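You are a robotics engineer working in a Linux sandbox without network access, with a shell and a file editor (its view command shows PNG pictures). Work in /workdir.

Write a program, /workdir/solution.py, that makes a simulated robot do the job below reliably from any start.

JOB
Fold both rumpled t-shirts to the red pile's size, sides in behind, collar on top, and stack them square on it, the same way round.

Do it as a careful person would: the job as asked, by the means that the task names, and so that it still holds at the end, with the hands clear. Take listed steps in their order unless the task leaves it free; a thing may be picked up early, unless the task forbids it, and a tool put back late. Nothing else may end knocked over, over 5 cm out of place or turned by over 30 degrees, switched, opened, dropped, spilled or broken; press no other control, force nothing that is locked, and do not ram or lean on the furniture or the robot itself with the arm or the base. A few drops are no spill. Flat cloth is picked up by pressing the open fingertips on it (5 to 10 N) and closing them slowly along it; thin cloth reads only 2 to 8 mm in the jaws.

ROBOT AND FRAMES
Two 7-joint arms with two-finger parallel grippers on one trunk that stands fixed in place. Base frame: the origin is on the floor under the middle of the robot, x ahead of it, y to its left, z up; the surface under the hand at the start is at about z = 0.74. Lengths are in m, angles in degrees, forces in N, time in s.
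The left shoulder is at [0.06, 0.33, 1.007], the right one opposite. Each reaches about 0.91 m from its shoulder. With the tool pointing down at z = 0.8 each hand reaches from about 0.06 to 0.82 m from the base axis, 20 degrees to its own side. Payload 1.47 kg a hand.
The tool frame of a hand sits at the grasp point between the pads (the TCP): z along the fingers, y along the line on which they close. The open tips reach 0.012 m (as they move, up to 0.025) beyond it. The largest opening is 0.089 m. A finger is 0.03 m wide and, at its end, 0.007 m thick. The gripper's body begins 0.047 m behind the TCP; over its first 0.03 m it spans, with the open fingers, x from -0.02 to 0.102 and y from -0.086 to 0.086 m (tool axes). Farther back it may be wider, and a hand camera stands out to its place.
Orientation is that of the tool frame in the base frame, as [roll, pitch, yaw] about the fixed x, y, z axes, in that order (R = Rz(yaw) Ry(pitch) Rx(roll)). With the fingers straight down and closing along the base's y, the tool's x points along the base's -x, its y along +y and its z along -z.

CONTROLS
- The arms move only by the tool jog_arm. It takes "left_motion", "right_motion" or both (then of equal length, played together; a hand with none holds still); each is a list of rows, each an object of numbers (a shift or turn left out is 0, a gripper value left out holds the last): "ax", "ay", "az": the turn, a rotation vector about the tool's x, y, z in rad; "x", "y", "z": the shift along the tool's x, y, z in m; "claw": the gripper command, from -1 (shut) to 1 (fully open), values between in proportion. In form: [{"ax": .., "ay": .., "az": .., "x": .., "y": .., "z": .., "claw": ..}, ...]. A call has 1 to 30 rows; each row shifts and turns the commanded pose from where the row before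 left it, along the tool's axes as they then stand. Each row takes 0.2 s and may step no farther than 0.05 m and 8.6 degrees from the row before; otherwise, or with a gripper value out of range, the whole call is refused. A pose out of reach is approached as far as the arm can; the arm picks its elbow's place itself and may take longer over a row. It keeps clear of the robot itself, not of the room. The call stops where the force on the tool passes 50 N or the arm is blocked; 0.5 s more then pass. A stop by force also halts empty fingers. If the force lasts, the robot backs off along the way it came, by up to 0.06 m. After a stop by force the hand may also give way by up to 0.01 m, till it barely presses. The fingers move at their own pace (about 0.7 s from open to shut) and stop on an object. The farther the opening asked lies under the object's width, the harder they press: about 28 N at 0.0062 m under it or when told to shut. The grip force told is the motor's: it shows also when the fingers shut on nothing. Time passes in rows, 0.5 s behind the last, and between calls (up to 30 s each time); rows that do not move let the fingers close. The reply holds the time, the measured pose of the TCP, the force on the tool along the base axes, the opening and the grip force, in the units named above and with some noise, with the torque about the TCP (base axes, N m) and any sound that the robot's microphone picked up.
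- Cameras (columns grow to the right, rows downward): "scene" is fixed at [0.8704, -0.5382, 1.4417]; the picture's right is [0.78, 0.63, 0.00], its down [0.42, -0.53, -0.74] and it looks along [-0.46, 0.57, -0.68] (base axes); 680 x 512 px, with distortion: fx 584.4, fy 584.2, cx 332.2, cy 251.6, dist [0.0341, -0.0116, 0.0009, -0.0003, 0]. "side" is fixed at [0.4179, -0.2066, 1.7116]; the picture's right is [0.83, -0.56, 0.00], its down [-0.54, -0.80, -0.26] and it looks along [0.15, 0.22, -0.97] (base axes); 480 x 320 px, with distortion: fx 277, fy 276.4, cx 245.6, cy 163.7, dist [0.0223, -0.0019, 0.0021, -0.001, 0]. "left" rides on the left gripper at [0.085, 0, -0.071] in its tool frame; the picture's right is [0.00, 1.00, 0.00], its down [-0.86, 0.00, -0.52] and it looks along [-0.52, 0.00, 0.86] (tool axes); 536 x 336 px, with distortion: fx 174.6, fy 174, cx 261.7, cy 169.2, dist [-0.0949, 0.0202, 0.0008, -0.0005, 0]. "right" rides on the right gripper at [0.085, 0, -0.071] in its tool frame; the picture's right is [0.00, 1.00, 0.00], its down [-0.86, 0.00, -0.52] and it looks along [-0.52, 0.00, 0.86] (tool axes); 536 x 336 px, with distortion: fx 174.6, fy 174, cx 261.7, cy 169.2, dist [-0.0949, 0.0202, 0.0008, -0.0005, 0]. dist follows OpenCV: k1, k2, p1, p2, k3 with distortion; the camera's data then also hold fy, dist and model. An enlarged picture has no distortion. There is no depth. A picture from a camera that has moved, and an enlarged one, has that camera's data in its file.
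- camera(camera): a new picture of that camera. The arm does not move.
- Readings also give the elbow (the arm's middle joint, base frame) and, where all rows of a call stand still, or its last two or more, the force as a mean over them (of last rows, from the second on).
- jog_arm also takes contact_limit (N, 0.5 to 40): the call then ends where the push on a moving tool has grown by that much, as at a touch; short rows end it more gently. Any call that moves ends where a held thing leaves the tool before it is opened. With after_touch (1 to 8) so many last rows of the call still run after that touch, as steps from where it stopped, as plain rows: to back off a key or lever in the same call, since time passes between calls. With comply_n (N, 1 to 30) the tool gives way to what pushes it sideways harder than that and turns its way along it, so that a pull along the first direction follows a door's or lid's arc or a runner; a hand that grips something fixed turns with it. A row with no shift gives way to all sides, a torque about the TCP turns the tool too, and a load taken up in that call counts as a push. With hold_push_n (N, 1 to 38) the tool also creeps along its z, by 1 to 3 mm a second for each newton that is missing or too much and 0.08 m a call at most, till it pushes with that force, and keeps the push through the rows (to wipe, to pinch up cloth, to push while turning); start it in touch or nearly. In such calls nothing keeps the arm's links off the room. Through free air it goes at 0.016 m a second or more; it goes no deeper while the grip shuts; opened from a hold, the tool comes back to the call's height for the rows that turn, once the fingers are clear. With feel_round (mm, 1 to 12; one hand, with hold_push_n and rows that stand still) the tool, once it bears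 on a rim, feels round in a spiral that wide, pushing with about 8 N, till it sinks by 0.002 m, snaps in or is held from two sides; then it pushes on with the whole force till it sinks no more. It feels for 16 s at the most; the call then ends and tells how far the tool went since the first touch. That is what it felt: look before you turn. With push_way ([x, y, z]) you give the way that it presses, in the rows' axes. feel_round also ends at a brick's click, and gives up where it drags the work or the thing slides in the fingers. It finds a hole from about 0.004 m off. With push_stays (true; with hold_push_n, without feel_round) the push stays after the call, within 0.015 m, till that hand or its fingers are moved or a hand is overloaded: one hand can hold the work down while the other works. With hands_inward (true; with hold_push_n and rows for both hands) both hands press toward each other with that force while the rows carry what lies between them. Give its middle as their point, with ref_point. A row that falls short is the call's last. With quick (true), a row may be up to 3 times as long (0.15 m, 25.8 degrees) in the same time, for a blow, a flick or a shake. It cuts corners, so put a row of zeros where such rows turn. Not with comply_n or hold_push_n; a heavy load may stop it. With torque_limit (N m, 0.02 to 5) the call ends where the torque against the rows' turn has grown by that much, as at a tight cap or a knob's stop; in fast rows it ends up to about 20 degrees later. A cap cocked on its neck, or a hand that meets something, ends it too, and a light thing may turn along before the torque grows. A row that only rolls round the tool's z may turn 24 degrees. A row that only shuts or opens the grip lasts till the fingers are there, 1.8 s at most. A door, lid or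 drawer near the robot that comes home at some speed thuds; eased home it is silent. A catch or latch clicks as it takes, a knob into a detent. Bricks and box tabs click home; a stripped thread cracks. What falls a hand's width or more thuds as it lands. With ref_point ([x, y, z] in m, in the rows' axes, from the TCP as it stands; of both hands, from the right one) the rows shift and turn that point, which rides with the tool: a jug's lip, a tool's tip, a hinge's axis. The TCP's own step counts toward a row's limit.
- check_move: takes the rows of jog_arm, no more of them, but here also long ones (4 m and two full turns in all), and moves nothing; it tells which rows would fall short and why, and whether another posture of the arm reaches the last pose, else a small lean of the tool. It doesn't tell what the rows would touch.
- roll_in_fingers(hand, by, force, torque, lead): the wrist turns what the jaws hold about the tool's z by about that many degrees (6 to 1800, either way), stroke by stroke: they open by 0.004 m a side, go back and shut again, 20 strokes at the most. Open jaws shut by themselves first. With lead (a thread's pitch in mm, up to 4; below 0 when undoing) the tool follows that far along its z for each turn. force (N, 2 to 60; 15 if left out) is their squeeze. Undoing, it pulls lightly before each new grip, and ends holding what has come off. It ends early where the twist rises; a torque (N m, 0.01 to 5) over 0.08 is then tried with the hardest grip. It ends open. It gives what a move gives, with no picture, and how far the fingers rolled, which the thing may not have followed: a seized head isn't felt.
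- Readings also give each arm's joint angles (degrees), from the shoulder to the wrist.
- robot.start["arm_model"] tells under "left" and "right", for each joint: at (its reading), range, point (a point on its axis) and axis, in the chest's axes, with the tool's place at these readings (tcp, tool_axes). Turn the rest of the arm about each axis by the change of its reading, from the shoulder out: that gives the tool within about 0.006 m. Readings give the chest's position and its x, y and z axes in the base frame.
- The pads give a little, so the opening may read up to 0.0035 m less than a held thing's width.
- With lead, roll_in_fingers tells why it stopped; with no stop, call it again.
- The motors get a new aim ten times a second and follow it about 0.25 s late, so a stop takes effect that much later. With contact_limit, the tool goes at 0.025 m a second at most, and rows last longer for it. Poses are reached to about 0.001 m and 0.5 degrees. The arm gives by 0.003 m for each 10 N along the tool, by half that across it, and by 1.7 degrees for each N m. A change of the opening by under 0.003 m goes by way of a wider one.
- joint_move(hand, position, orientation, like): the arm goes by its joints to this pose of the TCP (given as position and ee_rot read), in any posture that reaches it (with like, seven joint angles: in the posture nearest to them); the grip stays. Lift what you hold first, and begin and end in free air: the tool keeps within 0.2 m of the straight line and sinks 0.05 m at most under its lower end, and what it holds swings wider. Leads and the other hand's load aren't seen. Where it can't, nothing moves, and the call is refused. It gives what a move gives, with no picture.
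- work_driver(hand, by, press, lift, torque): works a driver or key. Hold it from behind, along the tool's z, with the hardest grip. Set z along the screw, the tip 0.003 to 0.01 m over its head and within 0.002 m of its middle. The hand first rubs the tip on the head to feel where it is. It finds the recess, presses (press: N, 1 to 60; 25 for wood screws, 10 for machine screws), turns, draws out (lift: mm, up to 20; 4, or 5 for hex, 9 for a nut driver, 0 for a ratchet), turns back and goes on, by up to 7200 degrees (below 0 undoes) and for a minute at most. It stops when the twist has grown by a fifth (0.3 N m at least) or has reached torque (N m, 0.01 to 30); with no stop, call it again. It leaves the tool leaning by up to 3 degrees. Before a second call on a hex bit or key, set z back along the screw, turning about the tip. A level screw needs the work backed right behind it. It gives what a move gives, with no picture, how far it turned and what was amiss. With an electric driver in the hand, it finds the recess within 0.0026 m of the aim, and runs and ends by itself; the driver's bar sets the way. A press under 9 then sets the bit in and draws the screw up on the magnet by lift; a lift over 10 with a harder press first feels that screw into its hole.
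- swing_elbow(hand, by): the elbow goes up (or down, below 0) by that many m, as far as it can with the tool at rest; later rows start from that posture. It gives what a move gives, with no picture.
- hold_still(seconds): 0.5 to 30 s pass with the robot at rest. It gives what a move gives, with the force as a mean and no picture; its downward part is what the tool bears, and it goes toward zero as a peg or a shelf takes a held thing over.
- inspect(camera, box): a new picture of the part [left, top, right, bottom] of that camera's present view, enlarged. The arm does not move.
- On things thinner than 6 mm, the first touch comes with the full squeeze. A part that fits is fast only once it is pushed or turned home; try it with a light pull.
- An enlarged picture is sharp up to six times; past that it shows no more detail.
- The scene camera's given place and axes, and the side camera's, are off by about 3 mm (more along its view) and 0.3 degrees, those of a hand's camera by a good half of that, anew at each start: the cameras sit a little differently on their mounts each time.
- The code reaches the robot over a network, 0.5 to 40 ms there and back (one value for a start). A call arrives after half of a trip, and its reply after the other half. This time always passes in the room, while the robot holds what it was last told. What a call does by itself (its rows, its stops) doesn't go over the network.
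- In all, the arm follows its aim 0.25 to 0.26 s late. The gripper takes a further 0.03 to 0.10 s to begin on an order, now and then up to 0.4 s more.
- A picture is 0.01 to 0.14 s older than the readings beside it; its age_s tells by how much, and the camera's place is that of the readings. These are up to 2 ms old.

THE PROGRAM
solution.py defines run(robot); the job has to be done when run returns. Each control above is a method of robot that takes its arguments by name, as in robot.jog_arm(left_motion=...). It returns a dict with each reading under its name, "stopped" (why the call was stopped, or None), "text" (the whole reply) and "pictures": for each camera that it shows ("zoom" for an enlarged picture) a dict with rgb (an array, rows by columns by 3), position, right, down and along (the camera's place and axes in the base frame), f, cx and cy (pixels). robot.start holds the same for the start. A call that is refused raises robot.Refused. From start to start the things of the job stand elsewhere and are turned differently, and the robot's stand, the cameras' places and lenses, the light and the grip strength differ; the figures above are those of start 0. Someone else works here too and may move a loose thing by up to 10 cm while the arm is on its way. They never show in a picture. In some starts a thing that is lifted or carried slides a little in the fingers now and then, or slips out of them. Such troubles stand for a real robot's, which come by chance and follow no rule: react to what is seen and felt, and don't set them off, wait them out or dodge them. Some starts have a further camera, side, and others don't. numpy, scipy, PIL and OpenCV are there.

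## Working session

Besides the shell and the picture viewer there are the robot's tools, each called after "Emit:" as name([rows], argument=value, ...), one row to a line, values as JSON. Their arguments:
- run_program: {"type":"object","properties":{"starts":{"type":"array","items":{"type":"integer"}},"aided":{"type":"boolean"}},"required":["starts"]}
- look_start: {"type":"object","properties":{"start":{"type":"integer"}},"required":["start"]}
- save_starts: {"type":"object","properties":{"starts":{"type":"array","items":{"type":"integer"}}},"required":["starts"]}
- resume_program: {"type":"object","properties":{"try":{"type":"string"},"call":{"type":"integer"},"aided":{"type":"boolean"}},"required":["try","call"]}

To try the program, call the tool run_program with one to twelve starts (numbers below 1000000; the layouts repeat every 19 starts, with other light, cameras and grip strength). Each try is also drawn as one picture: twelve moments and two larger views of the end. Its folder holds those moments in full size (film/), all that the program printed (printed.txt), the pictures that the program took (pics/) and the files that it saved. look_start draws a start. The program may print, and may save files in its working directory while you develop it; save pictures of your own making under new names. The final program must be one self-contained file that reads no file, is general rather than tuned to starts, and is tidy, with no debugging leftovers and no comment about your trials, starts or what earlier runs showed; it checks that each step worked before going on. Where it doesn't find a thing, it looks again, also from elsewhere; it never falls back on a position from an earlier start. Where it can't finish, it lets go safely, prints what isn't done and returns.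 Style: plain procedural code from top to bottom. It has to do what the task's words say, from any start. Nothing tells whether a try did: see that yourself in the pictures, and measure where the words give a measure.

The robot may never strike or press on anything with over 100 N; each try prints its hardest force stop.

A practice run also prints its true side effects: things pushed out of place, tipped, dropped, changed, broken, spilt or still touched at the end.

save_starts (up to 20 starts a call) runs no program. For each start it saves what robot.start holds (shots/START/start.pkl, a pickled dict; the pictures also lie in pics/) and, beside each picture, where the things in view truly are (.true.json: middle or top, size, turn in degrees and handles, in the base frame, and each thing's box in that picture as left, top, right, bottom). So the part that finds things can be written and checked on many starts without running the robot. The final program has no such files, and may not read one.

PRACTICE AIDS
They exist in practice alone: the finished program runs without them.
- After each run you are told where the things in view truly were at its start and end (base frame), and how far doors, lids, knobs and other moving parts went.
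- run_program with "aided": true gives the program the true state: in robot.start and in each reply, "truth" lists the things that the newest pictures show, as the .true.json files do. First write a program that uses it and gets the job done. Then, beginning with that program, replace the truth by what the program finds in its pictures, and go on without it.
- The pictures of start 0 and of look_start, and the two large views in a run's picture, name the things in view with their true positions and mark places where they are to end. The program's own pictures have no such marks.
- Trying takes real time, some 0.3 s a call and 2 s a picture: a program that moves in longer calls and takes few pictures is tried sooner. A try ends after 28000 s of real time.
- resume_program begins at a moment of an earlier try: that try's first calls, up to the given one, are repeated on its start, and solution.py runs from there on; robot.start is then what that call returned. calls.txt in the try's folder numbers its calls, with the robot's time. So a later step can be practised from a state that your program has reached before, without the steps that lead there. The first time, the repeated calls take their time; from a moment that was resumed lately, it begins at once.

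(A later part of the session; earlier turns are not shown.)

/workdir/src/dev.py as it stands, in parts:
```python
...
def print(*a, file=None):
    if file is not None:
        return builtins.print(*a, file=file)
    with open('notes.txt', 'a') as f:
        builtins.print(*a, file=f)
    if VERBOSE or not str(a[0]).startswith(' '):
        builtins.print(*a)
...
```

View /workdir/runs/040_start284186/film.png

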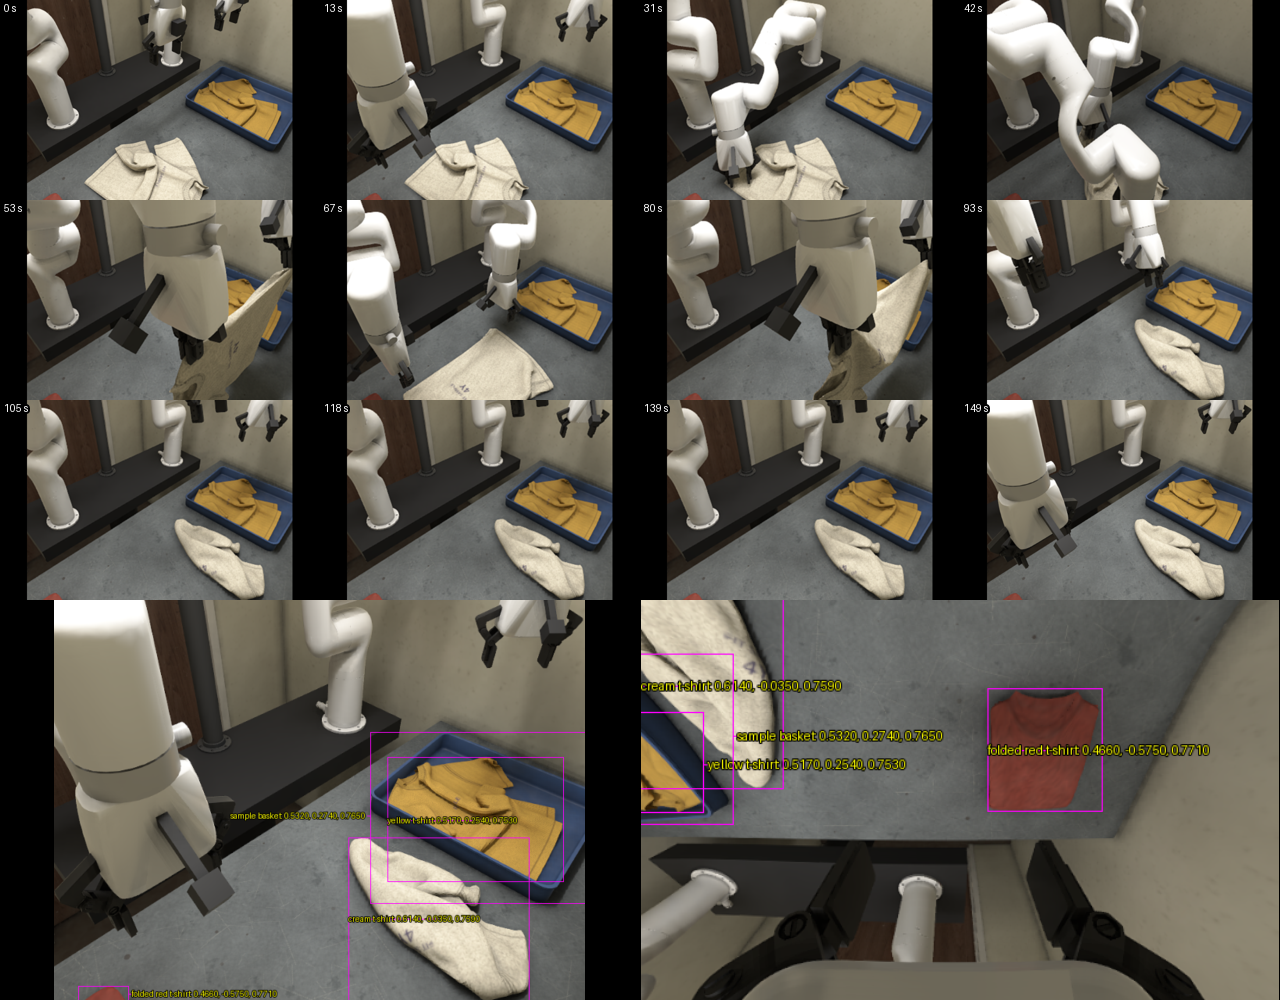

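```bash
cd /workdir; cmp solution.py runs/039_start262653/solution.py && echo "identical to the tested file"; grep -c "#D\|dev_\|open(\|truth" solution.py; python3 -c "import solution; print(solution.run)"
```

```text
identical to the tested file
0
<function run at 0x7fde10b77560>
```

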